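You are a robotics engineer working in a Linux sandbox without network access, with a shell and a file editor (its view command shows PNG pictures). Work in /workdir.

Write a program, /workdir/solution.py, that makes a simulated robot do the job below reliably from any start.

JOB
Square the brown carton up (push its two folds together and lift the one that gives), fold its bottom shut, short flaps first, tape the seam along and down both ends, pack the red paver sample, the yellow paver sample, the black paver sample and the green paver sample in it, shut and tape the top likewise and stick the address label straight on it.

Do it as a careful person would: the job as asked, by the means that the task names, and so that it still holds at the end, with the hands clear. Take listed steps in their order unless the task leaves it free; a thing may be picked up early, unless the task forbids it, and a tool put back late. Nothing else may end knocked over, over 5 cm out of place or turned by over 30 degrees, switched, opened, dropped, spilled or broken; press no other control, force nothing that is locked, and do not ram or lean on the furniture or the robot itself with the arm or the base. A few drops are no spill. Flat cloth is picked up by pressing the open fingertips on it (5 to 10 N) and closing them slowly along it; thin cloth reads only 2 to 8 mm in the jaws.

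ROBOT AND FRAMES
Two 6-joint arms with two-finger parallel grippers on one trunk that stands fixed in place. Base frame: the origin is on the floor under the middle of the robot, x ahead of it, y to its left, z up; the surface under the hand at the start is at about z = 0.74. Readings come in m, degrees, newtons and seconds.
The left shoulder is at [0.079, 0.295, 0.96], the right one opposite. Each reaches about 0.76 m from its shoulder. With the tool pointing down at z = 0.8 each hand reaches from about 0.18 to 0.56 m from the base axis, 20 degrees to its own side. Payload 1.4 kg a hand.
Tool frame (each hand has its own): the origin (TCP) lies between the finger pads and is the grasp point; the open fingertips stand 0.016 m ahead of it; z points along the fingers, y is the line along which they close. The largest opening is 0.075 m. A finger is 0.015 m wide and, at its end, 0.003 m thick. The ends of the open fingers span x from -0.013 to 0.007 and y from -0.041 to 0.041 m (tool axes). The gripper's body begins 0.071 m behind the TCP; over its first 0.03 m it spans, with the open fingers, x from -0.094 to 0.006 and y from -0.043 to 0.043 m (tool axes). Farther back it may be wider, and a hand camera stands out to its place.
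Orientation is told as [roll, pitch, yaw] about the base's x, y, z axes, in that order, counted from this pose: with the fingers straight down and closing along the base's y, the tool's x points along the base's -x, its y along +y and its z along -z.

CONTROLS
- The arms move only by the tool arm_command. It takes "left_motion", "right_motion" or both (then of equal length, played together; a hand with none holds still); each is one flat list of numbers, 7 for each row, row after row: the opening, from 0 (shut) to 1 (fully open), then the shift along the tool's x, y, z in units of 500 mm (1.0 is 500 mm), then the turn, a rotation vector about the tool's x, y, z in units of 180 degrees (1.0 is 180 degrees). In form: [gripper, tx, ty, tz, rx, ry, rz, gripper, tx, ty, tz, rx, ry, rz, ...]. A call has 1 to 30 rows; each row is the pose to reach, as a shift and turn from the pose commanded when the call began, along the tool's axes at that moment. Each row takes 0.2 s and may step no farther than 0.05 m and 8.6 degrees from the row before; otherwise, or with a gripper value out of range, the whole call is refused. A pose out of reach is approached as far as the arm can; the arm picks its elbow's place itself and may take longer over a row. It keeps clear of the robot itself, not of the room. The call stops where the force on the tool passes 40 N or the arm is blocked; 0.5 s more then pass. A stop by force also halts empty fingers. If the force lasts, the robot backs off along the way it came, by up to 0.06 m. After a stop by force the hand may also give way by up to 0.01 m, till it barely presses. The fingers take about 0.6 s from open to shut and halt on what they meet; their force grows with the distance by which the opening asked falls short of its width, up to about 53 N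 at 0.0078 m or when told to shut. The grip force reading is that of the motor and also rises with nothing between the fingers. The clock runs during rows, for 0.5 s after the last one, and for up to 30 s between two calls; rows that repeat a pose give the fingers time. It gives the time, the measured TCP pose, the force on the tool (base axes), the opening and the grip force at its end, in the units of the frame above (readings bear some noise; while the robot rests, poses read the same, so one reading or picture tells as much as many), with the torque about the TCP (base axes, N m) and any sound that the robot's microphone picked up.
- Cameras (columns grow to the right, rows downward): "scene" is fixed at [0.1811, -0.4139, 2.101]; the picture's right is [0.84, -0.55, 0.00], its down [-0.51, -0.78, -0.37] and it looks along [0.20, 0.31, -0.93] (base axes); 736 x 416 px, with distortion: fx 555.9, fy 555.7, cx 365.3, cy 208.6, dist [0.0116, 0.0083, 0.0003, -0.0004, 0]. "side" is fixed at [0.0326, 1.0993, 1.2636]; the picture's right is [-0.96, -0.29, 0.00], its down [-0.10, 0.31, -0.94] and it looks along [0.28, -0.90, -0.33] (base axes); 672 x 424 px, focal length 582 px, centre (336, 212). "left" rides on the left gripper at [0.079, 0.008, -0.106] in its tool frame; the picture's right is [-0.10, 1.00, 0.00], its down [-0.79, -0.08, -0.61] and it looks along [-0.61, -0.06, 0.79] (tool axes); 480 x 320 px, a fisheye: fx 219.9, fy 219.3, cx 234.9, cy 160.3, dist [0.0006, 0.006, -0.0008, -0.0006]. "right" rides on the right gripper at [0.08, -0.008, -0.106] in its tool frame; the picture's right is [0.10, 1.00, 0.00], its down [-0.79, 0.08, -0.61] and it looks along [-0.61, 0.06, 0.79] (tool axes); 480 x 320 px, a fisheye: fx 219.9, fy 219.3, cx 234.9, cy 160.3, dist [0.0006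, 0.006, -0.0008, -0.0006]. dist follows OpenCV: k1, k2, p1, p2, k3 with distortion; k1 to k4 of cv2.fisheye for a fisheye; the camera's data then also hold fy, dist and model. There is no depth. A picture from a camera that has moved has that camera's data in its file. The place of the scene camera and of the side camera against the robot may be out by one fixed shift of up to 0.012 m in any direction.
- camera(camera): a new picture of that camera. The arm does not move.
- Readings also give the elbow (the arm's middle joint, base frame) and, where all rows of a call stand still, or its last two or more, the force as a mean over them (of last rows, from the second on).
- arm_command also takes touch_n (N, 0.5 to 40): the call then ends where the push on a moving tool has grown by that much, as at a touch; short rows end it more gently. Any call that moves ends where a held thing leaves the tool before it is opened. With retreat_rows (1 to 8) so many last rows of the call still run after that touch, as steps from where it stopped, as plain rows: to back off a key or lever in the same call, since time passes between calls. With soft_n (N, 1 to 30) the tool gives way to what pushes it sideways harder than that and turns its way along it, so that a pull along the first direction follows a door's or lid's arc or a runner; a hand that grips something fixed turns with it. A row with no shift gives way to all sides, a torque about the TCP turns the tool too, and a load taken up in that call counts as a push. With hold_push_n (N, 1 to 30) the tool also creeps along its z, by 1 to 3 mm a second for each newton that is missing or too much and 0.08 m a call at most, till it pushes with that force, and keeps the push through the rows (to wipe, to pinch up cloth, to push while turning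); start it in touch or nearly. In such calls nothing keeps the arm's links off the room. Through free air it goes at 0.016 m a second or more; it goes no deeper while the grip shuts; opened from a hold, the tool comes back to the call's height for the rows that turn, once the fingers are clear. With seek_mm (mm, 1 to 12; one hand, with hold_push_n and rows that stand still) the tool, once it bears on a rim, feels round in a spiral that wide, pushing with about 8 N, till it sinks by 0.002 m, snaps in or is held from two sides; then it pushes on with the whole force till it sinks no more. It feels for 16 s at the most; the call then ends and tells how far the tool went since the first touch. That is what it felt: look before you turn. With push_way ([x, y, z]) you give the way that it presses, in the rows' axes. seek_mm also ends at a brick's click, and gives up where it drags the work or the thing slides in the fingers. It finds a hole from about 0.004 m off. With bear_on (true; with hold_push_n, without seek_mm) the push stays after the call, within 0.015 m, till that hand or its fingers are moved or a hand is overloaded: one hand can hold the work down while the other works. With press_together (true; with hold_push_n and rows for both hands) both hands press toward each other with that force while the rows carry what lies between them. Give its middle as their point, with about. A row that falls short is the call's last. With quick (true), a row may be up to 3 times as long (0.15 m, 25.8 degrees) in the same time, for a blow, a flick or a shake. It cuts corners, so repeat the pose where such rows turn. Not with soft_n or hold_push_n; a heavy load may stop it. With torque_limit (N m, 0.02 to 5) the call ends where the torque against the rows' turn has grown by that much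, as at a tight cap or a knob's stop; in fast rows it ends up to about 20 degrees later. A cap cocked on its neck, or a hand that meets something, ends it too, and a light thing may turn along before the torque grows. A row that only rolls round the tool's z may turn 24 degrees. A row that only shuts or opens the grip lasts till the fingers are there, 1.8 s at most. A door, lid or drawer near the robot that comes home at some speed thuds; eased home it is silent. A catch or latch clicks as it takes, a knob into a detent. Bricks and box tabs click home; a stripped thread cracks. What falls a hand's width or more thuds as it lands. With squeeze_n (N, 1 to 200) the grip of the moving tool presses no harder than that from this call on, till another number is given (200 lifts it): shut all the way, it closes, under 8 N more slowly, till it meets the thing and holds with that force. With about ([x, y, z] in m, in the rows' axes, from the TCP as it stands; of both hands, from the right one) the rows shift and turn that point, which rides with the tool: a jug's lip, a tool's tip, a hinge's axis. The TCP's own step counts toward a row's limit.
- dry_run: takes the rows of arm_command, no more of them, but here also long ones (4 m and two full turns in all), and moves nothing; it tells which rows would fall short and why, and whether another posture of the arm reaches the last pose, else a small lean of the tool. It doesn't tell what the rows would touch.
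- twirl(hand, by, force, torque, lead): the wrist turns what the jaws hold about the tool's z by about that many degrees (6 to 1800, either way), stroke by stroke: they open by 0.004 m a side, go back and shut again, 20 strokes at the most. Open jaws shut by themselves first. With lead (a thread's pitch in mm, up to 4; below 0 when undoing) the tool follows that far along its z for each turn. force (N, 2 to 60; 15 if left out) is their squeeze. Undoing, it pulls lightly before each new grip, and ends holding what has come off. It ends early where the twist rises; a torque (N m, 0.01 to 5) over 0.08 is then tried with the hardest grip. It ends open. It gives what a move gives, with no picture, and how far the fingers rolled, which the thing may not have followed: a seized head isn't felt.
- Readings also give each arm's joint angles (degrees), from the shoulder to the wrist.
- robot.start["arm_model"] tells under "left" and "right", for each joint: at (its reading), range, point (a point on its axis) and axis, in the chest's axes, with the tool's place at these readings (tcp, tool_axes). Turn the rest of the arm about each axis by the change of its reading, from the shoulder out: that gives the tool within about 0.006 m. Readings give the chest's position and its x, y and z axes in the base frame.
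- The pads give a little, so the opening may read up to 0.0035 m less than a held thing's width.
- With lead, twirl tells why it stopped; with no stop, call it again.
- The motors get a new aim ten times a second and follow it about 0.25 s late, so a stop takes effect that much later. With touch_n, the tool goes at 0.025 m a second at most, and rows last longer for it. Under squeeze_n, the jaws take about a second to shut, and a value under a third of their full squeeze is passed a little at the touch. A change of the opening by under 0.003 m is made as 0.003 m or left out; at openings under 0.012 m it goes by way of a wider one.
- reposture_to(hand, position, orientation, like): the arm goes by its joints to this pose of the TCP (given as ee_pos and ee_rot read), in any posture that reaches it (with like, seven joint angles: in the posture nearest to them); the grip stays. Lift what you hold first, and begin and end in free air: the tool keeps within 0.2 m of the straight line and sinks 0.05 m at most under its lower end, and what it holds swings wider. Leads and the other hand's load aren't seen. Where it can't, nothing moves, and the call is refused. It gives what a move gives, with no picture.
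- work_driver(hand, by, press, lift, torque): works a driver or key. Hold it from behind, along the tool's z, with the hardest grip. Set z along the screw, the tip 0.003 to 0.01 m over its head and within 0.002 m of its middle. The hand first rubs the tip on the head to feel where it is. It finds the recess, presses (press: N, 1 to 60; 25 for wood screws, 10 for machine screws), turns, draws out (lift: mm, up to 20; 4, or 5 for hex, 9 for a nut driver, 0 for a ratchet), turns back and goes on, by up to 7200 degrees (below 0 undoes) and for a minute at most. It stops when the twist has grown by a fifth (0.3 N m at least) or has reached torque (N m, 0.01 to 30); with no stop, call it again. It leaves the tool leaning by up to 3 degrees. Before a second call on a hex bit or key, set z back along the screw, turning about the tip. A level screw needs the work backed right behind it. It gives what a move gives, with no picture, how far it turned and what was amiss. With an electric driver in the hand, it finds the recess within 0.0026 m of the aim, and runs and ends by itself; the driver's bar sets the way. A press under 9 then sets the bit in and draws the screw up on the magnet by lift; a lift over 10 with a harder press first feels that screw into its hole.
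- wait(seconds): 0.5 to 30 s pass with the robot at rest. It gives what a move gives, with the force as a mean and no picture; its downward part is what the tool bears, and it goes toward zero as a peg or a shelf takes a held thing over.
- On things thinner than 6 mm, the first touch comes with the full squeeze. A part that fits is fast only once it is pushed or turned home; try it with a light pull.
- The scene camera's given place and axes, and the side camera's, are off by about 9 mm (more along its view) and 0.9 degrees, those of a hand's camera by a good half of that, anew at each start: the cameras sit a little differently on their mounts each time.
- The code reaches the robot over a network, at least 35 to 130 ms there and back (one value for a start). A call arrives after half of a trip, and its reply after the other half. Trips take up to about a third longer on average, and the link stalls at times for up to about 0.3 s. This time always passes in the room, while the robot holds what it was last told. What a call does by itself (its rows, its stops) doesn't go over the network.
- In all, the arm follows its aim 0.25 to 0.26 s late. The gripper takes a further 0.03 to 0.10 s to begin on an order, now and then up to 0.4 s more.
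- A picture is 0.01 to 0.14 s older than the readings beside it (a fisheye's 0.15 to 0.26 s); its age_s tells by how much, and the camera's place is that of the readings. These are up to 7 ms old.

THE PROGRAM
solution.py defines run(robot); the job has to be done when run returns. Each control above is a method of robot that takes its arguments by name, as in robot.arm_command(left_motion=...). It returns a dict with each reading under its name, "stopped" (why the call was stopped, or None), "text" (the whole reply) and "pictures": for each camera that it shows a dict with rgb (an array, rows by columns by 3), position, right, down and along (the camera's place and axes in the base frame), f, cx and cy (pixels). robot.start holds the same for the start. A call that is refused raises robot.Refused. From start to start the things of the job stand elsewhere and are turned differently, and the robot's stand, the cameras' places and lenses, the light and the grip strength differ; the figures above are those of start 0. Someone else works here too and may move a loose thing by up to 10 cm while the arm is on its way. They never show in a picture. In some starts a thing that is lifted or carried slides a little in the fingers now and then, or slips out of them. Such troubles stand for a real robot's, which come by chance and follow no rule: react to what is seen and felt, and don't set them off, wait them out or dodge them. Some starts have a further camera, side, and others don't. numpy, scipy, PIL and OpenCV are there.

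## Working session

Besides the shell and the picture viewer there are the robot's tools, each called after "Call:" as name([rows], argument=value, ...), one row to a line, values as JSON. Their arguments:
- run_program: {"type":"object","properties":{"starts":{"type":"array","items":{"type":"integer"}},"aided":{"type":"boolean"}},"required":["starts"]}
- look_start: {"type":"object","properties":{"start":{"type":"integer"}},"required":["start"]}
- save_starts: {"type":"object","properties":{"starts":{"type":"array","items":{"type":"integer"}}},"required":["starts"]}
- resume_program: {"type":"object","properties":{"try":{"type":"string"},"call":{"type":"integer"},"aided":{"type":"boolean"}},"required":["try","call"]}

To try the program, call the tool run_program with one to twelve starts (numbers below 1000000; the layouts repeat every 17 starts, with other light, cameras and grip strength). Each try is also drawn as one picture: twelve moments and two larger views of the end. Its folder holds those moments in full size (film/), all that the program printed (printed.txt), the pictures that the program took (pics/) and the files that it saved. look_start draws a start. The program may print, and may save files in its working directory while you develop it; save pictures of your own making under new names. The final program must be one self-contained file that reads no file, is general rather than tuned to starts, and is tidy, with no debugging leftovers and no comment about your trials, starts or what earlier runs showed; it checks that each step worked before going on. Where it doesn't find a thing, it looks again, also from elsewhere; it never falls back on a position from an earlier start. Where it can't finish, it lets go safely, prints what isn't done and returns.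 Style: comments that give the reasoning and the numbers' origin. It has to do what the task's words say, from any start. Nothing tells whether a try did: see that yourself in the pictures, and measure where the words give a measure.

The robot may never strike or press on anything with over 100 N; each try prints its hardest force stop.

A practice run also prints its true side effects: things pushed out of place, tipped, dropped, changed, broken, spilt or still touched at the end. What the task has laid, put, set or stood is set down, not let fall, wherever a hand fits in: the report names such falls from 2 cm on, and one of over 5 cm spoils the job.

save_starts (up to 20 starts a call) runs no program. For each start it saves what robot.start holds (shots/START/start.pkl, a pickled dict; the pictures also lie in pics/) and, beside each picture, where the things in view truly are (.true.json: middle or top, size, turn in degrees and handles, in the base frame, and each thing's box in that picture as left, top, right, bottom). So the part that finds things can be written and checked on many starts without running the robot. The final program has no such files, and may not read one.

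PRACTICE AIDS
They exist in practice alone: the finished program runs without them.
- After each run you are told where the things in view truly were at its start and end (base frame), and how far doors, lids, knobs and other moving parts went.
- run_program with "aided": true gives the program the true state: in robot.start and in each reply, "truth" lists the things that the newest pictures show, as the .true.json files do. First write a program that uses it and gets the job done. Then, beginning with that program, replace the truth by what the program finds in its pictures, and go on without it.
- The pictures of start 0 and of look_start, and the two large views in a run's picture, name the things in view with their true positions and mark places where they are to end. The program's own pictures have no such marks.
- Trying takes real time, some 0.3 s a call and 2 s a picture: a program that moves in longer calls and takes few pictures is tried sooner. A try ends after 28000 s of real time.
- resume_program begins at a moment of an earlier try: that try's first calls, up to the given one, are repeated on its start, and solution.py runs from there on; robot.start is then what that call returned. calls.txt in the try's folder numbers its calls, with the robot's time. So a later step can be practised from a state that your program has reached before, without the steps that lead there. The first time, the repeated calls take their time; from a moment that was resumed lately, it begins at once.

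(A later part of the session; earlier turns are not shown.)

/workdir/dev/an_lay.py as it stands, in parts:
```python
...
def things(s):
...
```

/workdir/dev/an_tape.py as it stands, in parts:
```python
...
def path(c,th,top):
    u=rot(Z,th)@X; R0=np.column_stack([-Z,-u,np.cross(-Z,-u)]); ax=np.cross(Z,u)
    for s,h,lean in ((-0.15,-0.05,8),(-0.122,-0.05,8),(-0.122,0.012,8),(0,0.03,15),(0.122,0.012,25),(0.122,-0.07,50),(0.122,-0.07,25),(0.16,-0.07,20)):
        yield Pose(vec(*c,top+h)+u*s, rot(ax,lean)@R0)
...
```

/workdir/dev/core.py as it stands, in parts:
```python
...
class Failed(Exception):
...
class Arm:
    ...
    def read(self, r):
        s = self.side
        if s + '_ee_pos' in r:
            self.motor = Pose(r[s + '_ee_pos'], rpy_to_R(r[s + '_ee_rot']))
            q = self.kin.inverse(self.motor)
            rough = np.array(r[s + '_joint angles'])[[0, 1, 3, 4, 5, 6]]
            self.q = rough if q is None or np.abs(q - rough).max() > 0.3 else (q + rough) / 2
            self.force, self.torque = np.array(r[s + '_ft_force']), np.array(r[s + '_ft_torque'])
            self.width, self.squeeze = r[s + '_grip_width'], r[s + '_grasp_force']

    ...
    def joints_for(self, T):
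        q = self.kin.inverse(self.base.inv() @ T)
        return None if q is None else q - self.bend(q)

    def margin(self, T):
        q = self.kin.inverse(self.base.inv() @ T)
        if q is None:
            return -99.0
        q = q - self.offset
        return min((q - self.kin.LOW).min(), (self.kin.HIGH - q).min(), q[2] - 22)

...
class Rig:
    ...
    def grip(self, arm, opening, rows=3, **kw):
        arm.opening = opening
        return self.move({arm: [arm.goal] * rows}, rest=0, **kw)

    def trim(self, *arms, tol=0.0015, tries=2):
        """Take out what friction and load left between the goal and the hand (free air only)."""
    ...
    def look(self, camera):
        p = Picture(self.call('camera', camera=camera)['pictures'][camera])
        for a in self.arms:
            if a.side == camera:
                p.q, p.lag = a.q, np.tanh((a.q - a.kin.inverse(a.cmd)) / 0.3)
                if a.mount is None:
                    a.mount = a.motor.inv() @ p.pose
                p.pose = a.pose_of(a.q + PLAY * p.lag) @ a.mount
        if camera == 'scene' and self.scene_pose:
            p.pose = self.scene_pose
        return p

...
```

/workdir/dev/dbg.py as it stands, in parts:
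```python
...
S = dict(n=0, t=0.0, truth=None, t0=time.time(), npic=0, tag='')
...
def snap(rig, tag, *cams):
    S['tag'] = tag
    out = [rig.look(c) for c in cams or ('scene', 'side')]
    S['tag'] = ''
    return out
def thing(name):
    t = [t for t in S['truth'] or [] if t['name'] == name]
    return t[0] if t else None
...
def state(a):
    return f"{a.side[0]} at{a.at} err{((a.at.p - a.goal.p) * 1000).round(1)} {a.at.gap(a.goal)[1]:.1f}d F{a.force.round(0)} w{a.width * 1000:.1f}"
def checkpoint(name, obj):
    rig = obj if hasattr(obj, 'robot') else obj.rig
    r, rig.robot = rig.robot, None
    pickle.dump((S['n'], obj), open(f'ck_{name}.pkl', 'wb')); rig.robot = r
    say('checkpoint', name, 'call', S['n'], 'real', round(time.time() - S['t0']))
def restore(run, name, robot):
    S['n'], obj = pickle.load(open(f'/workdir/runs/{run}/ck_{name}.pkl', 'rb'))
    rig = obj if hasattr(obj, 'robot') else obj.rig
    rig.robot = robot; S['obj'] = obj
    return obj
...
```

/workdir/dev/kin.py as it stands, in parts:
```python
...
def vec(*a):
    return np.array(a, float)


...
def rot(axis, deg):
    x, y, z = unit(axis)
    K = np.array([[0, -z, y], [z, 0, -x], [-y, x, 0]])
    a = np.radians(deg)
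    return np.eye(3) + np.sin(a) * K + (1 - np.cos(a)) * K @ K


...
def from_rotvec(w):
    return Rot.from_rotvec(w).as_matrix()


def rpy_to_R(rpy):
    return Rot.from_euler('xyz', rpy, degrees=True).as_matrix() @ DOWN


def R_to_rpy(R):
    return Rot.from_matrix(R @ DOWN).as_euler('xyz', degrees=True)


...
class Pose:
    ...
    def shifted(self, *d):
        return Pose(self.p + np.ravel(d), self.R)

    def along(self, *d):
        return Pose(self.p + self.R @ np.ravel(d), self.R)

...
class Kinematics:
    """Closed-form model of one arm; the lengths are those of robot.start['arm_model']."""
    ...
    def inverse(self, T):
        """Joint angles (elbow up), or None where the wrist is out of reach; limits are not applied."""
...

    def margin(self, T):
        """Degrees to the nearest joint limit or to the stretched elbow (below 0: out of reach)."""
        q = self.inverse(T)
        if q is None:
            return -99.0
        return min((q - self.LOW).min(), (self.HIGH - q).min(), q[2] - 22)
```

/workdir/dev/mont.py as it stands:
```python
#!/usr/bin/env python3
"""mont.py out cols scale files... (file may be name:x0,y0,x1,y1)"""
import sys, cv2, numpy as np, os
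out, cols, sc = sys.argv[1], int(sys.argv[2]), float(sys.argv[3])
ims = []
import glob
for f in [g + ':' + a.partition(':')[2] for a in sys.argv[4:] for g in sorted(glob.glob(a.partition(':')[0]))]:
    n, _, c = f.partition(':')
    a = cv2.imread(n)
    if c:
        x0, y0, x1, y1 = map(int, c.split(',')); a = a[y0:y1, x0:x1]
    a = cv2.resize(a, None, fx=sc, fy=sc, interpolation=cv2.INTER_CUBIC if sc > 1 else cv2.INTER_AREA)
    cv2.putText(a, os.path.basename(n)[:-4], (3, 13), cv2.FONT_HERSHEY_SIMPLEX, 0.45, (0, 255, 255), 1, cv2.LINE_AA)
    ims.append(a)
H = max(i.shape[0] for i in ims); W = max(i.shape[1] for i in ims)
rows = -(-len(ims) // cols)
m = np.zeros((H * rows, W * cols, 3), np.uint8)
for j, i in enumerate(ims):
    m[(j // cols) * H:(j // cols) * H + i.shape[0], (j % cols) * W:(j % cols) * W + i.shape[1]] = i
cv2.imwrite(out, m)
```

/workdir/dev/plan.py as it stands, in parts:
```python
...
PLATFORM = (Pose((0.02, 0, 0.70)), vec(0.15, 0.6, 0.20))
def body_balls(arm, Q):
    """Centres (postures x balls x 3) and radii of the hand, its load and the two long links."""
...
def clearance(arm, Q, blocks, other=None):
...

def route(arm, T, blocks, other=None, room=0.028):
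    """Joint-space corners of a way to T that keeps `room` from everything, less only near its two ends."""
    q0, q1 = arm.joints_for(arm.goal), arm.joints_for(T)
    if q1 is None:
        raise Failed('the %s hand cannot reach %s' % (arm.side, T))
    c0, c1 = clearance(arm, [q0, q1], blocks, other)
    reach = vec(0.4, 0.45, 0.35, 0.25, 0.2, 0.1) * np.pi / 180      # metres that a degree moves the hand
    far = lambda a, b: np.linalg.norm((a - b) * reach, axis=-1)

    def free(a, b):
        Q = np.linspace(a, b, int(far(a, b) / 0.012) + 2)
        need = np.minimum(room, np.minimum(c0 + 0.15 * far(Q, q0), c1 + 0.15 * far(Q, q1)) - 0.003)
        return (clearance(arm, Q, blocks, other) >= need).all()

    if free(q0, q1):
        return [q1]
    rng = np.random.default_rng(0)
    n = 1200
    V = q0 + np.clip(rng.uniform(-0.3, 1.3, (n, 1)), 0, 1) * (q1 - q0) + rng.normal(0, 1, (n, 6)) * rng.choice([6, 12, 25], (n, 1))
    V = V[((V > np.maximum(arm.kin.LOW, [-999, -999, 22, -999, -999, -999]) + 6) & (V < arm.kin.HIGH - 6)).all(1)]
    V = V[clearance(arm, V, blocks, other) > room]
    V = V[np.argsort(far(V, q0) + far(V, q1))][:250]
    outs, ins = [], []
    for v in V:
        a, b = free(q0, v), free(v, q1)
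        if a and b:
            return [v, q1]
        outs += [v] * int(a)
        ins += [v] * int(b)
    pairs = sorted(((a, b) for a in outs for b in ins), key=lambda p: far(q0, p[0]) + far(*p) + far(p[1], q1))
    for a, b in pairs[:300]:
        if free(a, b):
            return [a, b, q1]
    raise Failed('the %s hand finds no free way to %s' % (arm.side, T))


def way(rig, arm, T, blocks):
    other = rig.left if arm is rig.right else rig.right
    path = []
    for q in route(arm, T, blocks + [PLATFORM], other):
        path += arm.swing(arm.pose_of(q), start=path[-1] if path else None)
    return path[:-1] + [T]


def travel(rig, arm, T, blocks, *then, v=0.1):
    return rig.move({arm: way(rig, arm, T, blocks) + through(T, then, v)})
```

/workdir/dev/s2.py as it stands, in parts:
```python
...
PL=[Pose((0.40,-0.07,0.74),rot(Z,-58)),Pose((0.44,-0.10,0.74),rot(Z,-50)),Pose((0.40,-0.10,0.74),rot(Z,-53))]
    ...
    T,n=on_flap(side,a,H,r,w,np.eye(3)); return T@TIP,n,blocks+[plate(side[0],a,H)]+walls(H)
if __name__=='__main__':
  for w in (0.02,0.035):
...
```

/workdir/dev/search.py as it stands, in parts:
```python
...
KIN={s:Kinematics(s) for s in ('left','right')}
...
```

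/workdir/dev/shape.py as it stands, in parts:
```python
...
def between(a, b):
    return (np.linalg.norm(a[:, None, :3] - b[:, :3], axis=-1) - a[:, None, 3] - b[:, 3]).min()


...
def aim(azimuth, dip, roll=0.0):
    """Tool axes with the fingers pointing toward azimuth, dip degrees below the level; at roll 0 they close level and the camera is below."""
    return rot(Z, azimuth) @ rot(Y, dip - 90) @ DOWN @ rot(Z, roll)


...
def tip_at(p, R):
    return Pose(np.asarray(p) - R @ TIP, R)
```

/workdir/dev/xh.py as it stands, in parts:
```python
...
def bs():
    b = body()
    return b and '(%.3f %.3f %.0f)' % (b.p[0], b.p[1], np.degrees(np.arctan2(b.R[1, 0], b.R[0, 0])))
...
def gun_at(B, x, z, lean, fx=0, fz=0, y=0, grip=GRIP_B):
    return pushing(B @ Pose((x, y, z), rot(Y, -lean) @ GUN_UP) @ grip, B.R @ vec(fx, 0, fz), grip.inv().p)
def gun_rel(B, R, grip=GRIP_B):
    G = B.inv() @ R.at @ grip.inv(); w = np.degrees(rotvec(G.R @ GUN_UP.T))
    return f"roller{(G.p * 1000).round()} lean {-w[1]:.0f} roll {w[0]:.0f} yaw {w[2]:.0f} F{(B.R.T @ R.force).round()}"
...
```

Call:
resume_program(try="053_start9", call=416, aided=true)

```text
start 9: the program ran to its end; ended at 747 s after 48 calls; force stops 0; side effects: sc gun is still touched; picture: runs/056_start9/film.png
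truly, at the start (base frame, m): brown carton middle [0.41, -0.025, 0.742], turned -90.0 degrees; paver sample middle [0.312, 0.151, 0.757], turned -53.0 degrees; brown carton inside top [0.368, -0.025, 0.818], turned -90.0 degrees; paver sample middle [0.493, 0.338, 0.757], turned -121.0 degrees; paver sample middle [0.422, 0.204, 0.757], turned -15.0 degrees; paver sample middle [0.299, 0.344, 0.757], turned 126.0 degrees; address label middle [0.53, 0.22, 0.815], turned -90.0 degrees; brown carton left bottom flap middle [0.328, 0.01, 0.748], turned to 0.0 degrees (shut 90.0, open 0.0); brown carton front bottom flap middle [0.324, -0.025, 0.742], turned to 0.0 degrees (shut 90.0, open 0.0); brown carton back bottom flap middle [0.324, -0.175, 0.751], turned to 0.0 degrees (shut 90.0, open 0.0); brown carton left wall middle [0.41, 0.01, 0.748], turned to 2.0 degrees (shut 90.0, open 0.0); brown carton back wall middle [0.41, -0.175, 0.751], turned to 178.0 degrees (shut 90.0, open 0.0); brown carton left top flap middle [0.492, 0.01, 0.748], turned to 0.0 degrees (shut 90.0, open 0.0); brown carton front top flap middle [0.496, -0.025, 0.742], turned to 0.0 degrees (shut 90.0, open 0.0); label feeder middle [0.556, 0.22, 0.777], turned -90.0 degrees; brown carton back top flap middle [0.496, -0.175, 0.751], turned to 0.0 degrees (shut 90.0, open 0.0)
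truly, at the end (base frame, m): brown carton middle [0.458, -0.07, 0.79], turned -53.0 degrees; address label middle [0.53, 0.22, 0.815], turned -90.0 degrees; red tape gun middle [0.253, 0.081, 0.924], turned -53.0 degrees; label feeder middle [0.556, 0.22, 0.777], turned -90.0 degrees; brown carton left wall middle [0.332, -0.029, 0.79], turned to 87.4 degrees (shut 90.0, open 0.0); brown carton left top flap middle [0.356, -0.059, 0.834], turned to 89.9 degrees (shut 90.0, open 0.0); brown carton front top flap middle [0.428, -0.093, 0.838], turned to 90.2 degrees (shut 90.0, open 0.0); brown carton back top flap middle [0.369, -0.144, 0.838], turned to 90.2 degrees (shut 90.0, open 0.0); brown carton back wall middle [0.339, -0.167, 0.79], turned to 92.6 degrees (shut 90.0, open 0.0); brown carton front bottom flap middle [0.428, -0.093, 0.742], turned to 90.0 degrees (shut 90.0, open 0.0); brown carton right top flap middle [0.441, -0.179, 0.834], turned to 89.9 degrees (shut 90.0, open 0.0); cement brick middle [0.78, 0.32, 0.775], turned -95.0 degrees; brown carton right wall middle [0.465, -0.209, 0.79], turned to 87.4 degrees (shut 90.0, open 0.0)
truly, parts that move: brown carton left bottom flap turns from 90 (shut) to 0 (open) degrees: 0 at the start, 0 to 0 on the way, 0 at the end; brown carton front bottom flap turns from 90 (shut) to 0 (open) degrees: 0 at the start, 0 to 90 on the way, 90 at the end; brown carton back bottom flap turns from 90 (shut) to 0 (open) degrees: 0 at the start, 0 to 0 on the way, 0 at the end; brown carton left wall turns from 90 (shut) to 0 (open) degrees: 2 at the start, 2 to 87.4 on the way, 87.4 at the end; brown carton back wall turns from 90 (shut) to 0 (open) degrees: 178 at the start, 92.6 to 178 on the way, 92.6 at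 the end; brown carton left top flap turns from 90 (shut) to 0 (open) degrees: 0 at the start, 0 to 90 on the way, 89.9 at the end; brown carton front top flap turns from 90 (shut) to 0 (open) degrees: 0 at the start, 0 to 90.3 on the way, 90.2 at the end; brown carton back top flap turns from 90 (shut) to 0 (open) degrees: 0 at the start, 0 to 90.3 on the way, 90.2 at the end
```

```bash
cd /workdir; d=$(ls -d runs/*|tail -1); grep -v ODD $d/log.txt | cut -c1-130; python dev/mont.py v/a.png 2 1.5 "$d/p*left.png" "$d/p*scene.png:300,150,600,380"
```

```text
[425|698] roller[158.  -2.  61.] lean 3 roll -1 yaw 0 F[ 2.  1. -5.]
[425|698] checkpoint ready call 425 real 83
[426|700] roller[127.  -1.  62.] lean 3 roll -0 yaw -1 F[ 9.  3. -4.] rip
[427|701] roller[127.  -1.  62.] lean 3 roll -0 yaw -1 F[ 9.  4. -3.] 
[428|702] roller[126.  -2.  68.] lean 3 roll -1 yaw -1 F[ 5. -0. -8.] rip
[429|703] roller[126.  -2.  76.] lean 3 roll -1 yaw -1 F[ 5.  0. -9.] 
[430|704] roller[126.  -2.  84.] lean 3 roll -1 yaw -1 F[ 4.  1. -9.] rip
[431|705] roller[125.   3. 104.] lean 6 roll 0 yaw 0 F[ 3.  0. -6.] 
[432|706] roller[109.   7. 114.] lean 7 roll 1 yaw 2 F[ 4.  4. -0.] rip
[433|707] roller[102.   1. 113.] lean 9 roll 0 yaw 1 F[ 3.  3. -0.] 
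[434|709] roller[100.   0. 112.] lean 15 roll 0 yaw 0 F[2. 2. 6.] 
[435|710] roller[ 96.   0. 111.] lean 16 roll 0 yaw -1 F[2. 3. 4.] 
[436|711] roller[ 84.   1. 112.] lean 15 roll 0 yaw -1 F[4. 4. 5.] rip
[437|712] roller[ 74.   2. 112.] lean 15 roll 0 yaw -1 F[4. 5. 4.] 
[438|713] roller[ 63.   2. 112.] lean 15 roll 0 yaw -1 F[2. 4. 5.] rip
[439|714] roller[ 54.   2. 112.] lean 15 roll 0 yaw -1 F[4. 3. 5.] 
[440|715] roller[ 44.   2. 112.] lean 15 roll 0 yaw -1 F[3. 3. 4.] rip
[441|716] roller[ 33.   1. 112.] lean 15 roll 0 yaw -1 F[3. 3. 4.] rip
[442|717] roller[ 24.   1. 112.] lean 15 roll 0 yaw -1 F[3. 4. 5.] 
[445|725] roller[ -1.   1. 112.] lean 20 roll 0 yaw 0 F[2. 1. 2.] rip
[446|727] roller[-17.   1. 112.] lean 25 roll 0 yaw 0 F[ 2. -1.  3.] 
[447|728] roller[-36.   3. 113.] lean 30 roll 0 yaw -0 F[ 3. -3.  0.] rip
[448|730] roller[-56.   1. 113.] lean 34 roll -0 yaw -0 F[ 3. -4.  1.] rip
[449|732] roller[-76.   0. 113.] lean 38 roll -0 yaw -0 F[ 4. -3.  1.] rip
[450|733] roller[-96.  -0. 112.] lean 42 roll -0 yaw -0 F[ 5. -4.  1.] rip
[451|734] roller[-105.   -0.  114.] lean 44 roll 0 yaw -0 F[ 4. -3. -3.] 
[452|737] roller[-133.   -0.   83.] lean 48 roll -0 yaw 0 F[ 0. -0. -1.] 
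[452|737] checkpoint over call 452 real 219
[453|738] roller[-122.   -2.   81.] lean 49 roll -1 yaw 0 F[-8.  3. -5.] 
[454|738] roller[-120.   -2.   81.] lean 49 roll -1 yaw 0 F[-10.   4.  -6.] 
[455|739] roller[-121.   -2.   78.] lean 49 roll -0 yaw 0 F[-4. -1. -2.] 
[456|740] roller[-121.   -2.   69.] lean 49 roll -0 yaw 0 F[-5. -1. -0.] 
[457|741] roller[-121.   -1.   62.] lean 49 roll -1 yaw 0 F[-5. -1. -0.] 
[458|742] roller[-121.   -2.   53.] lean 49 roll -0 yaw 0 F[-5. -1. -1.] 
[458|742] checkpoint down call 458 real 238
[459|743] roller[-134.   -4.   46.] lean 46 roll -1 yaw 1 F[ 1.  0. -9.] 
[460|744] roller[-153.   -1.   52.] lean 45 roll 0 yaw 0 F[ 6. -3. -4.] 
[461|746] roller[-169.   -1.   51.] lean 45 roll -0 yaw 0 F[ 6. -3. -4.] 
[462|746] roller[-182.   -1.   51.] lean 45 roll -0 yaw 0 F[ 6. -2. -3.] snap
[464|746] checkpoint cut call 464 real 256
[464|746] end real 256
```

View /workdir/v/a.png

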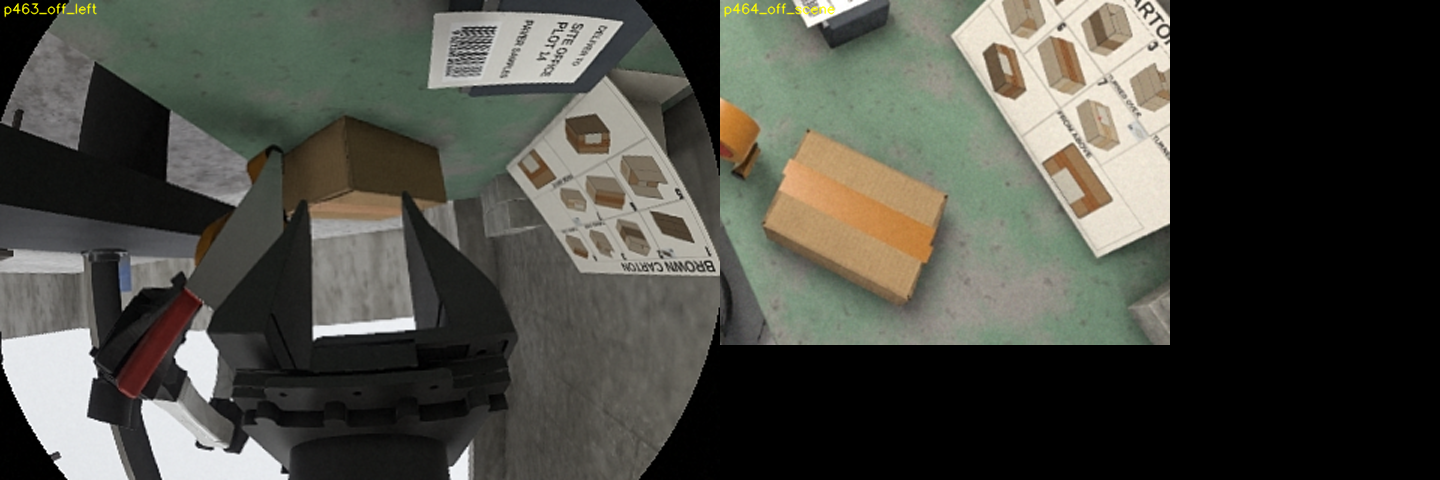

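```bash
cd /workdir
cat > solution.py <<'EOF'
import sys
sys.path.insert(0, '/workdir/dev')
from t_top import *
@guarded
def run(robot):
    rig = restore('056_start9', 'over', robot); L, R = rig.arms
    B = Pose((0.399, -0.118, 0.74), rot(Z, -53.2)); H = 0.098
    g = lambda *a, **k: gun_at(B, *a, **k)
    def step(*poses, v=0.04):
        rig.heard = ''; rig.go(R, *poses, v=v, rest=0); say(gun_rel(B, R), rig.heard, int(R.margin(R.goal)))
        return 'rip' in rig.heard
    step(g(-0.124, H - 0.016, 48, fx=2))
    for lean, f in ((48, 5), (48, 6.5), (58, 5), (68, 5), (78, 5)):
        say('try', lean, f)
        if R.margin(g(-0.122, H - 0.04, lean)) < 2: break
        a = step(g(-0.122, H - 0.016, lean, fx=f))
        b = step(g(-0.122, H - 0.03, lean, fx=f, fz=-0.3))
        if a or b: break
        step(g(-0.124, H - 0.016, lean, fx=2))
    for z in (-0.038, -0.046, -0.054): step(g(-0.122, H + z, lean, fx=f, fz=-0.3))
    for x in np.arange(-0.135, -0.25, -0.015):
        step(g(x, H - 0.045, 46))
        if 'snap' in rig.heard: break
    snap(rig, 'off', 'left', 'side'); say(bs())
    checkpoint('cut', rig)
EOF
```

```text
(no output)
```

Call:
resume_program(try="056_start9", call=452, aided=true)

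```text
start 9: the program ran to its end; ended at 750 s after 14 calls; force stops 0; side effects: sc gun is still touched; picture: runs/057_start9/film.png
truly, at the start (base frame, m): brown carton middle [0.41, -0.025, 0.742], turned -90.0 degrees; paver sample middle [0.312, 0.151, 0.757], turned -53.0 degrees; brown carton inside top [0.368, -0.025, 0.818], turned -90.0 degrees; paver sample middle [0.493, 0.338, 0.757], turned -121.0 degrees; paver sample middle [0.422, 0.204, 0.757], turned -15.0 degrees; paver sample middle [0.299, 0.344, 0.757], turned 126.0 degrees; address label middle [0.53, 0.22, 0.815], turned -90.0 degrees; brown carton left bottom flap middle [0.328, 0.01, 0.748], turned to 0.0 degrees (shut 90.0, open 0.0); brown carton front bottom flap middle [0.324, -0.025, 0.742], turned to 0.0 degrees (shut 90.0, open 0.0); brown carton back bottom flap middle [0.324, -0.175, 0.751], turned to 0.0 degrees (shut 90.0, open 0.0); brown carton left wall middle [0.41, 0.01, 0.748], turned to 2.0 degrees (shut 90.0, open 0.0); brown carton back wall middle [0.41, -0.175, 0.751], turned to 178.0 degrees (shut 90.0, open 0.0); brown carton left top flap middle [0.492, 0.01, 0.748], turned to 0.0 degrees (shut 90.0, open 0.0); brown carton front top flap middle [0.496, -0.025, 0.742], turned to 0.0 degrees (shut 90.0, open 0.0); label feeder middle [0.556, 0.22, 0.777], turned -90.0 degrees; brown carton back top flap middle [0.496, -0.175, 0.751], turned to 0.0 degrees (shut 90.0, open 0.0)
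truly, at the end (base frame, m): brown carton middle [0.459, -0.071, 0.79], turned -54.0 degrees; address label middle [0.53, 0.22, 0.815], turned -90.0 degrees; red tape gun middle [0.235, 0.106, 0.924], turned -53.0 degrees; label feeder middle [0.556, 0.22, 0.777], turned -90.0 degrees; brown carton left wall middle [0.333, -0.029, 0.79], turned to 87.4 degrees (shut 90.0, open 0.0); brown carton left top flap middle [0.357, -0.059, 0.834], turned to 89.9 degrees (shut 90.0, open 0.0); brown carton front top flap middle [0.428, -0.093, 0.838], turned to 90.2 degrees (shut 90.0, open 0.0); brown carton back top flap middle [0.37, -0.144, 0.838], turned to 90.2 degrees (shut 90.0, open 0.0); brown carton back wall middle [0.339, -0.167, 0.79], turned to 92.6 degrees (shut 90.0, open 0.0); cement brick middle [0.78, 0.32, 0.775], turned -95.0 degrees; brown carton right top flap middle [0.442, -0.179, 0.834], turned to 89.9 degrees (shut 90.0, open 0.0)
truly, parts that move: brown carton left bottom flap turns from 90 (shut) to 0 (open) degrees: 0 at the start, 0 to 0 on the way, 0 at the end; brown carton front bottom flap turns from 90 (shut) to 0 (open) degrees: 0 at the start, 0 to 90 on the way, 90 at the end; brown carton back bottom flap turns from 90 (shut) to 0 (open) degrees: 0 at the start, 0 to 0 on the way, 0 at the end; brown carton left wall turns from 90 (shut) to 0 (open) degrees: 2 at the start, 2 to 87.4 on the way, 87.4 at the end; brown carton back wall turns from 90 (shut) to 0 (open) degrees: 178 at the start, 92.6 to 178 on the way, 92.6 at the end; brown carton left top flap turns from 90 (shut) to 0 (open) degrees: 0 at the start, 0 to 90 on the way, 89.9 at the end; brown carton front top flap turns from 90 (shut) to 0 (open) degrees: 0 at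 the start, 0 to 90.3 on the way, 90.2 at the end; brown carton back top flap turns from 90 (shut) to 0 (open) degrees: 0 at the start, 0 to 90.3 on the way, 90.2 at the end
```

```bash
cd /workdir; d=$(ls -d runs/*|tail -1); grep -v ODD $d/log.txt | cut -c1-130; python dev/mont.py v/a.png 2 2.5 "$d/p*left.png:120,40,360,200" "$d/p*side.png:220,120,460,300"
```

```text
[453|738] roller[-121.   -1.   78.] lean 49 roll -1 yaw 1 F[-8.  3. -6.]  29
[453|738] try 48 5
[454|739] roller[-119.   -2.   79.] lean 49 roll -1 yaw 0 F[-10.   3.  -5.] rip 29
[455|740] roller[-119.   -1.   69.] lean 49 roll -0 yaw 0 F[-5. -1. -1.]  29
[456|741] roller[-119.   -1.   61.] lean 49 roll -0 yaw 0 F[-5. -2. -1.] rip 29
[457|742] roller[-119.   -1.   54.] lean 49 roll -0 yaw 0 F[-4. -1.  1.]  29
[458|743] roller[-119.   -1.   46.] lean 49 roll -0 yaw 0 F[-5. -1. -1.] snap, rip 29
[459|744] roller[-134.   -2.   47.] lean 46 roll -1 yaw 0 F[ 1.  1. -8.]  29
[460|745] roller[-153.   -1.   52.] lean 45 roll -0 yaw 0 F[ 8. -3. -2.]  28
[461|746] roller[-168.   -1.   51.] lean 45 roll -0 yaw 0 F[ 6. -4. -4.]  26
[462|747] roller[-184.   -0.   51.] lean 45 roll -0 yaw 0 F[ 6. -3. -3.]  25
[463|748] roller[-199.   -1.   51.] lean 45 roll -0 yaw 0 F[ 6. -2. -4.]  24
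[464|749] roller[-213.   -0.   53.] lean 45 roll -0 yaw 0 F[ 7. -3. -3.] snap 23
[466|749] None
[466|749] checkpoint cut call 466 real 258
[466|749] end real 258
```

View /workdir/v/a.png

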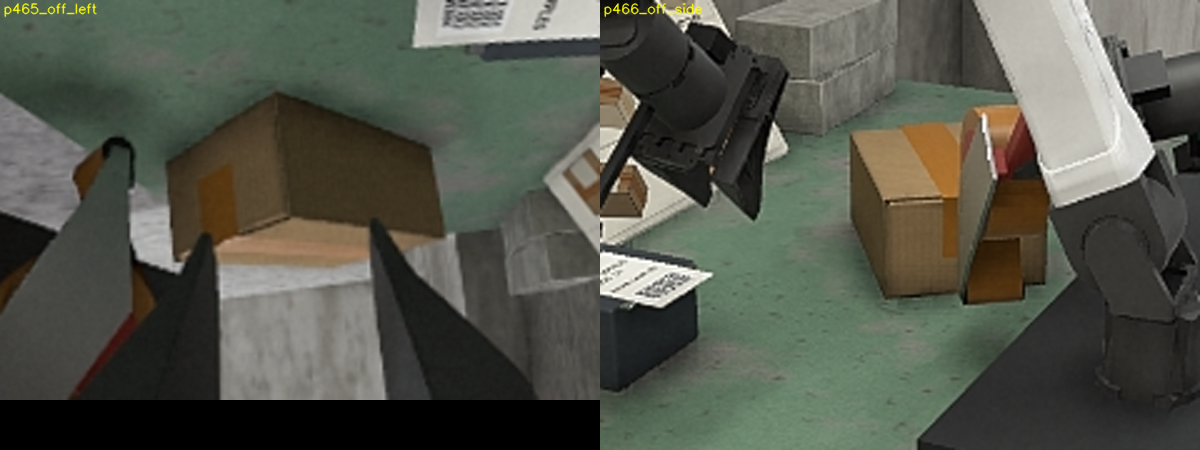

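```bash
cd /workdir
cat > dev/s4.py <<'EOF'
from s2 import *
from an_lay import things
for s in range(17):
    t=things(s); l=[v for k,v in (t.items() if isinstance(t,dict) else [(u['name'],u) for u in t]) if 'address' in k]
    if not l: print(s,'none'); continue
    l=l[0]; Lb=Pose(l['centre'],rot(Z,l['yaw']+90))
    print(s,l['centre'],l['yaw']+90,[(d,[int(KIN['left'].margin(Lb@tip_at((-0.037,0,0),aim(0,d,r)))) for r in (-90,90)]) for d in (10,20,30,40)])
for B in PL:
    print([(d,[int(KIN['left'].margin(B@tip_at((-0.037,0.028,0.105),aim(0,d,r)))) for r in (-90,90)]) for d in (10,20,30,40)])
EOF
cd dev; python s4.py | tail -20
```

```text
0 [0.58, 0.12, 0.815] 0.0 [(10, [1, 11]), (20, [19, 31]), (30, [15, 46]), (40, [13, 50])]
1 [0.58, 0.07, 0.815] 0.0 [(10, [7, 18]), (20, [16, 39]), (30, [11, 50]), (40, [8, 54])]
2 [0.583, 0.218, 0.815] -5.0 [(10, [-4, -2]), (20, [15, 17]), (30, [28, 34]), (40, [28, 35])]
3 [0.532, 0.138, 0.815] -24.0 [(10, [-8, -12]), (20, [12, 9]), (30, [34, 27]), (40, [37, 27])]
4 [0.579, 0.165, 0.815] 26.0 [(10, [12, 26]), (20, [0, 31]), (30, [-7, 38]), (40, [-12, 46])]
5 [0.475, 0.232, 0.815] -11.0 [(10, [-31, -33]), (20, [-7, -9]), (30, [15, 14]), (40, [20, 19])]
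6 [0.693, 0.14, 0.815] 13.0 [(10, [21, 37]), (20, [14, 45]), (30, [9, 51]), (40, [5, 45])]
7 [0.549, 0.183, 0.815] 35.0 [(10, [1, 16]), (20, [-14, 23]), (30, [-22, 32]), (40, [-25, 42])]
8 [0.63, 0.17, 0.815] 0.0 [(10, [6, 13]), (20, [23, 32]), (30, [21, 40]), (40, [19, 43])]
9 [0.53, 0.22, 0.815] 0.0 [(10, [-18, -10]), (20, [4, 11]), (30, [23, 31]), (40, [23, 37])]
10 [0.533, 0.087, 0.815] 3.0 [(10, [0, 13]), (20, [13, 36]), (30, [7, 49]), (40, [4, 55])]
11 [0.598, 0.168, 0.815] 2.0 [(10, [1, 9]), (20, [20, 29]), (30, [18, 43]), (40, [16, 46])]
12 [0.63, 0.17, 0.815] 0.0 [(10, [6, 13]), (20, [23, 32]), (30, [21, 40]), (40, [19, 43])]
13 [0.599, 0.132, 0.815] -1.0 [(10, [3, 11]), (20, [21, 31]), (30, [18, 43]), (40, [16, 47])]
14 [0.63, 0.07, 0.815] 0.0 [(10, [15, 25]), (20, [17, 42]), (30, [13, 47]), (40, [10, 51])]
15 [0.555, 0.025, 0.815] 24.0 [(10, [-1, 15]), (20, [-18, 22]), (30, [-26, 31]), (40, [-30, 37])]
16 [0.563, 0.047, 0.815] -26.0 [(10, [3, 3]), (20, [22, 22]), (30, [30, 31]), (40, [31, 32])]
[(10, [4, -3]), (20, [26, 18]), (30, [41, 20]), (40, [46, 18])]
[(10, [8, 5]), (20, [28, 25]), (30, [36, 26]), (40, [37, 25])]
[(10, [3, 0]), (20, [24, 21]), (30, [36, 26]), (40, [38, 26])]
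```

```bash
cd /workdir; cat > solution.py <<'EOF'
import sys
sys.path.insert(0, '/workdir/dev')
from t_top import *
@guarded
def run(robot):
    rig = restore('055_start9', 'parked', robot); L, R = rig.arms
    B = Pose((0.399, -0.118, 0.74), rot(Z, -53.2)); H = 0.100
    Lb = Pose((0.53, 0.22, 0.815))
    blk = [(B @ Pose((0, 0, 0.052)), vec(0.115, 0.08, 0.052)), (Lb @ Pose((0.026, 0, -0.0375)), vec(0.06, 0.06, 0.0375)), (Lb, vec(0.057, 0.038, 0.002))]
    def see(tag, *cam):
        snap(rig, tag, *cam); t = thing('address label'); say(tag, state(L), t and {k: v for k, v in t.items() if k not in ('name', 'box')})
    RL = aim(0, 28, 90); L.opening = 0.4
    at = lambda x, z=0: Lb @ tip_at((x, 0, z), RL)
    travel(rig, L, at(-0.09, 0.005), blk); rig.trim(L); see('before', 'left')
    rig.go(L, at(-0.038), v=0.05); rig.trim(L); see('in', 'left')
    rig.grip(L, 0, rows=5); see('grip', 'left', 'side')
    rig.go(L, at(-0.038, 0.015), at(-0.05, 0.04), v=0.03); see('peel', 'left', 'side')
    rig.go(L, at(-0.10, 0.09), v=0.06); see('free', 'left', 'side')
    L.carried = np.array([(0, 0, z, 0.04) for z in (0.04, 0.08)])
    on = lambda x, z, d=28: B @ tip_at((x, 0.028, H + z), aim(0, d, 90))
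    travel(rig, L, on(-0.037, 0.11), blk[:2]); rig.trim(L); see('over', 'left', 'side', 'scene')
    checkpoint('held', rig)
EOF
```

```text
(no output)
```

Call:
resume_program(try="055_start9", call=453, aided=true)

```text
start 9: the program ran to its end; ended at 755 s after 0 calls; force stops 0; side effects: none; picture: runs/058_start9/film.png
truly, at the start (base frame, m): brown carton middle [0.41, -0.025, 0.742], turned -90.0 degrees; paver sample middle [0.312, 0.151, 0.757], turned -53.0 degrees; brown carton inside top [0.368, -0.025, 0.818], turned -90.0 degrees; paver sample middle [0.493, 0.338, 0.757], turned -121.0 degrees; paver sample middle [0.422, 0.204, 0.757], turned -15.0 degrees; paver sample middle [0.299, 0.344, 0.757], turned 126.0 degrees; address label middle [0.53, 0.22, 0.815], turned -90.0 degrees; brown carton left bottom flap middle [0.328, 0.01, 0.748], turned to 0.0 degrees (shut 90.0, open 0.0); brown carton front bottom flap middle [0.324, -0.025, 0.742], turned to 0.0 degrees (shut 90.0, open 0.0); brown carton back bottom flap middle [0.324, -0.175, 0.751], turned to 0.0 degrees (shut 90.0, open 0.0); brown carton left wall middle [0.41, 0.01, 0.748], turned to 2.0 degrees (shut 90.0, open 0.0); brown carton back wall middle [0.41, -0.175, 0.751], turned to 178.0 degrees (shut 90.0, open 0.0); brown carton left top flap middle [0.492, 0.01, 0.748], turned to 0.0 degrees (shut 90.0, open 0.0); brown carton front top flap middle [0.496, -0.025, 0.742], turned to 0.0 degrees (shut 90.0, open 0.0); label feeder middle [0.556, 0.22, 0.777], turned -90.0 degrees; brown carton back top flap middle [0.496, -0.175, 0.751], turned to 0.0 degrees (shut 90.0, open 0.0)
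truly, at the end (base frame, m): brown carton middle [0.458, -0.07, 0.79], turned -53.0 degrees; address label middle [0.53, 0.22, 0.815], turned -90.0 degrees; red tape gun middle [0.415, -0.572, 0.769], turned 49.0 degrees; label feeder middle [0.556, 0.22, 0.777], turned -90.0 degrees; brown carton left wall middle [0.332, -0.029, 0.79], turned to 87.4 degrees (shut 90.0, open 0.0); brown carton left top flap middle [0.356, -0.059, 0.834], turned to 90.0 degrees (shut 90.0, open 0.0); brown carton front top flap middle [0.427, -0.093, 0.838], turned to 90.2 degrees (shut 90.0, open 0.0); brown carton front bottom flap middle [0.427, -0.093, 0.742], turned to 90.0 degrees (shut 90.0, open 0.0); cement brick middle [0.78, 0.32, 0.775], turned -95.0 degrees; brown carton back top flap middle [0.369, -0.144, 0.838], turned to 90.3 degrees (shut 90.0, open 0.0); cement brick middle [0.765, -0.525, 0.845], turned -92.0 degrees; cement brick middle [0.76, -0.52, 0.775], turned -87.0 degrees; brown carton right top flap middle [0.441, -0.179, 0.834], turned to 90.0 degrees (shut 90.0, open 0.0); brown carton right wall middle [0.465, -0.208, 0.79], turned to 87.4 degrees (shut 90.0, open 0.0); brown carton back wall middle [0.339, -0.167, 0.79], turned to 92.6 degrees (shut 90.0, open 0.0)
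truly, parts that move: brown carton left bottom flap turns from 90 (shut) to 0 (open) degrees: 0 at the start, 0 to 0 on the way, 0 at the end; brown carton front bottom flap turns from 90 (shut) to 0 (open) degrees: 0 at the start, 0 to 90 on the way, 90 at the end; brown carton back bottom flap turns from 90 (shut) to 0 (open) degrees: 0 at the start, 0 to 0 on the way, 0 at the end; brown carton left wall turns from 90 (shut) to 0 (open) degrees: 2 at the start, 2 to 87.4 on the way, 87.4 at the end; brown carton back wall turns from 90 (shut) to 0 (open) degrees: 178 at the start, 92.6 to 178 on the way, 92.6 at the end; brown carton left top flap turns from 90 (shut) to 0 (open) degrees: 0 at the start, 0 to 90 on the way, 90 at the end; brown carton front top flap turns from 90 (shut) to 0 (open) degrees: 0 at the start, 0 to 90.3 on the way, 90.2 at the end; brown carton back top flap turns from 90 (shut) to 0 (open) degrees: 0 at the start, 0 to 90.3 on the way, 90.3 at the end
orkdir/dev/plan.py", line 62, in route
    raise Failed('the %s hand finds no free way to %s' % (arm.side, T))
core.Failed: the left hand finds no free way to (0.4276 0.2230 0.8266 | 62.0 -0.0 -90.0)
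```

```bash
cd /workdir; d=$(ls -d runs/*|tail -1); cat $d/log.txt | cut -c1-250; python dev/mont.py v/a.png 4 0.8 "$d/p*left.png" "$d/p*side.png:100,60,580,380"
```

```text
[453|0] Traceback (most recent call last):
  File "/workdir/dev/dbg.py", line 51, in run
    try: f(Spy(robot))
         ~^^^^^^^^^^^^
  File "solution.py", line 14, in run
    travel(rig, L, at(-0.09, 0.005), blk); rig.trim(L); see('before', 'left')
    ~~~~~~^^^^^^^^^^^^^^^^^^^^^^^^^^^^^^^
  File "/workdir/dev/plan.py", line 74, in travel
    return rig.move({arm: way(rig, arm, T, blocks) + through(T, then, v)})
                          ~~~^^^^^^^^^^^^^^^^^^^^^
  File "/workdir/dev/plan.py", line 68, in way
    for q in route(arm, T, blocks + [PLATFORM], other):
             ~~~~~^^^^^^^^^^^^^^^^^^^^^^^^^^^^^^^^^^^^
  File "/workdir/dev/plan.py", line 62, in route
    raise Failed('the %s hand finds no free way to %s' % (arm.side, T))
core.Failed: the left hand finds no free way to (0.4276 0.2230 0.8266 | 62.0 -0.0 -90.0)

[453|0] checkpoint crash call 453 real 154
[453|0] end real 154Traceback (most recent call last):
  File "/workdir/dev/mont.py", line 15, in <module>
    H = max(i.shape[0] for i in ims); W = max(i.shape[1] for i in ims)
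ValueError: max() iterable argument is empty
```

View /workdir/v/a.png

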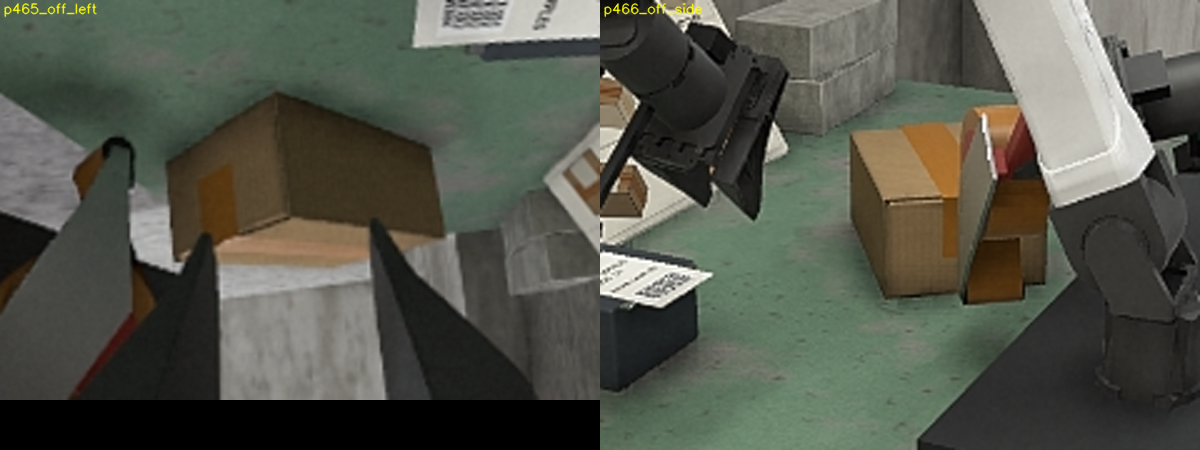

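```bash
cd /workdir; cat > dev/fake.py <<'EOF'
"""A robot that follows its commands perfectly: catches crashes, bad margins and arm-to-arm clashes before a real run."""
import sys, os, pickle, importlib.util; sys.path.insert(0, '/workdir/dev')
from plan import *
import dbg
class Fake:
    class Refused(Exception): pass
    def __init__(self, start=None):
        self.start = start or {}; self.t = 0; self.T = {}; self.w = {'left': 0.075, 'right': 0.075}; self.rig = None; self.log = []
        self.kin = {s: Kinematics(s) for s in ('left', 'right')}
        self.pic = pickle.load(open('/workdir/shots/9/start.pkl', 'rb'))['pictures']
        if start:
            for s in self.kin: self.T[s] = Pose(start[s + '_ee_pos'], rpy_to_R(start[s + '_ee_rot']))
    def reply(self, **kw):
        r = dict(stopped=None, text='', time_s=self.t, truth=[], **kw)
        for s, T in self.T.items():
            q = self.kin[s].inverse(T); q = np.zeros(6) if q is None else q
            r.update({s + '_ee_pos': T.p, s + '_ee_rot': R_to_rpy(T.R), s + '_joint angles': np.insert(q, 2, 0), s + '_ft_force': [0, 0, 0], s + '_ft_torque': [0, 0, 0], s + '_grip_width': max(self.w[s], 0.0026), s + '_grasp_force': 0})
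        return r
    def sync(self):
        obj = dbg.S.get('obj'); self.rig = obj if hasattr(obj, 'arms') else getattr(obj, 'rig', self.rig)
        if not self.T: self.T = {a.side: a.cmd for a in self.rig.arms}
    def arm_command(self, **kw):
        self.sync(); rows = {}
        for s in self.kin:
            if s + '_motion' in kw:
                m = np.reshape(kw[s + '_motion'], (-1, 7)); rows[s] = [self.T[s] @ Pose(r[1:4] * 0.5, from_rotvec(r[4:] * np.pi)) for r in m]
                self.w[s] = m[-1, 0] * 0.075
        n = len(m); mg = {s: int(min(self.kin[s].margin(T) for T in p)) for s, p in rows.items()}; gap = 1
        for i in range(n):
            for s in rows: self.T[s] = rows[s][i]
            if self.rig and i % 2 == 0:
                b = [body_balls(a, self.kin[a.side].inverse(self.T[a.side])) for a in self.rig.arms if self.kin[a.side].inverse(self.T[a.side]) is not None]
                if len(b) == 2: gap = min(gap, between(*[np.c_[C[0], r] for C, r in b]))
        self.t += 0.2 * n + 0.6
        f = sys._getframe(1)
        while f and os.path.basename(f.f_code.co_filename) in ('core.py', 'plan.py', 'dbg.py', 'fake.py'): f = f.f_back
        self.log.append((f'{f.f_code.co_name}:{f.f_lineno}', mg, round(float(gap), 3), round(self.t)))
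        return self.reply()
    def camera(self, camera): self.sync(); return self.reply(pictures={camera: self.pic.get(camera, self.pic['scene'])})
    def wait(self, seconds): self.t += seconds; return self.reply()
    def reposture_to(self, hand, position, orientation): self.T[hand] = Pose(position, rpy_to_R(orientation)); return self.reply()
if __name__ == '__main__':
    os.makedirs('/tmp/fake', exist_ok=True); os.chdir('/tmp/fake'); os.system('rm -f /tmp/fake/*')
    spec = importlib.util.spec_from_file_location('sol', '/workdir/solution.py'); m = importlib.util.module_from_spec(spec); spec.loader.exec_module(m)
    f = Fake(); m.run(f)
    print([l for l in f.log if min(l[1].values()) < 12 or l[2] < 0.03], 'calls', len(f.log), 't', round(f.t))
    print(os.popen('grep -A14 Traceback log.txt').read())
EOF
python dev/fake.py; cat > /tmp/t.py <<'EOF'
import sys; sys.path.insert(0,'/workdir/dev')
from t_top import *
rig = restore('055_start9', 'parked', None); L, R = rig.arms
B = Pose((0.399, -0.118, 0.74), rot(Z, -53.2)); Lb = Pose((0.53, 0.22, 0.815))
blk = [(B @ Pose((0, 0, 0.052)), vec(0.115, 0.08, 0.052)), (Lb @ Pose((0.026, 0, -0.0375)), vec(0.06, 0.06, 0.0375)), (Lb, vec(0.057, 0.038, 0.002))]
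T=Lb @ tip_at((-0.09, 0, 0.005), aim(0,28,90)); L.opening=0.4
q0,q1=L.joints_for(L.goal),L.joints_for(T); print(q0,q1,clearance(L,np.linspace(q0,q1,12),blk+[PLATFORM],R))
EOF
python /tmp/t.py
```

```text
orkdir/dev/plan.py", line 62, in route
    raise Failed('the %s hand finds no free way to %s' % (arm.side, T))
core.Failed: the left hand finds no free way to (0.4276 0.2230 0.8266 | 62.0 -0.0 -90.0)

[] calls 0 t 0
[453|0] Traceback (most recent call last):
  File "/workdir/dev/dbg.py", line 51, in run
    try: f(Spy(robot))
         ~^^^^^^^^^^^^
  File "/workdir/solution.py", line 14, in run
    travel(rig, L, at(-0.09, 0.005), blk); rig.trim(L); see('before', 'left')
    ~~~~~~^^^^^^^^^^^^^^^^^^^^^^^^^^^^^^^
  File "/workdir/dev/plan.py", line 74, in travel
    return rig.move({arm: way(rig, arm, T, blocks) + through(T, then, v)})
                          ~~~^^^^^^^^^^^^^^^^^^^^^
  File "/workdir/dev/plan.py", line 68, in way
    for q in route(arm, T, blocks + [PLATFORM], other):
             ~~~~~^^^^^^^^^^^^^^^^^^^^^^^^^^^^^^^^^^^^
  File "/workdir/dev/plan.py", line 62, in route
    raise Failed('the %s hand finds no free way to %s' % (arm.side, T))

[  -5.      27.996   91.999   71.992   42.    -105.   ] [ 28.632  28.312 154.931 -59.696 114.8   -73.922] [ 0.051  0.051  0.021 -0.001 -0.005  0.001 -0.004 -0.003  0.003  0.001  0.005  0.029]
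```

```bash
cd /workdir; python - <<'EOF'
s=open('dev/plan.py').read()
a=s.index("def route("); b=s.index("def way(")
s=s[:a]+'''def route(arm, T, blocks, other=None, room=0.028):
    """Joint-space corners of a way to T that keeps `room` from everything, less only near its two ends."""
    q0, q1 = arm.joints_for(arm.goal), arm.joints_for(T)
    if q1 is None:
        raise Failed('the %s hand cannot reach its place' % arm.side)
    ends = np.minimum(0.7 * clearance(arm, [q0, q1], blocks, other), clearance(arm, [q0, q1], blocks, other)) - 0.002
    reach = vec(0.4, 0.45, 0.35, 0.25, 0.2, 0.1) * np.pi / 180      # metres that a degree moves the hand
    far = lambda a, b: np.linalg.norm((a - b) * reach, axis=-1)

    def free(a, b):
        Q = np.linspace(a, b, int(far(a, b) / 0.012) + 2)
        need = np.minimum(room, np.minimum(ends[0] + 0.15 * far(Q, q0), ends[1] + 0.15 * far(Q, q1)))
        return (clearance(arm, Q, blocks, other) >= need).all()

    if free(q0, q1):
        return [q1]
    # Corners to try: the two ends lifted or drawn back, and random postures round the straight way.
    backed = [arm.joints_for(E.along(0, 0, -back).shifted(0, 0, up)) for E in (arm.goal, T) for back in (0, 0.06) for up in (0.06, 0.12, 0.2)]
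    backed = [q for q in backed if q is not None]
    rng, n = np.random.default_rng(0), 900
    V = q0 + np.clip(rng.uniform(-0.3, 1.3, (n, 1)), 0, 1) * (q1 - q0) + rng.normal(0, 1, (n, 6)) * rng.choice([6, 12, 25], (n, 1))
    V = np.concatenate([np.reshape(backed, (-1, 6)), V])
    keep = (arm.kin.room(V) > 4) & (clearance(arm, V, blocks, other) > room)
    rank = (far(V, q0) + far(V, q1)) * (np.arange(len(V)) >= len(backed))
    V = V[keep][np.argsort(rank[keep])][:150]
    outs, ins = [v for v in V if free(q0, v)], [v for v in V if free(v, q1)]
    pairs = sorted(((a, b) for a in outs for b in ins), key=lambda p: far(q0, p[0]) + far(*p) + far(p[1], q1))
    for a, b in pairs[:400]:
        if free(a, b):
            return [a, b, q1] if far(a, b) else [a, q1]
    if room > 0.012:
        return route(arm, T, blocks, other, room / 2)
    raise Failed('the %s hand finds no free way' % arm.side)


'''+s[b:]
open('dev/plan.py','w').write(s)
s=open('dev/kin.py').read()
s=s.replace('''    def margin(self, T):
        """Degrees to the nearest joint limit or to the stretched elbow (below 0: out of reach)."""
        q = self.inverse(T)
        if q is None:
            return -99.0
        return min((q - self.LOW).min(), (self.HIGH - q).min(), q[2] - 22)''','''    def room(self, q):
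        """Degrees to the nearest joint limit or to the stretched elbow, where the arm has no lift."""
        return np.minimum(np.minimum(q - self.LOW, self.HIGH - q).min(-1), q[..., 2] - 22)

    def margin(self, T):
        q = self.inverse(T)
        return -99.0 if q is None else self.room(q)''')
open('dev/kin.py','w').write(s)
EOF
time python dev/fake.py
```

```text
                                                                                              ^
ValueError: The truth value of an array with more than one element is ambiguous. Use a.any() or a.all()

[] calls 1 t 5

real	0m1.507s
user	0m1.631s
sys	0m0.075s
```

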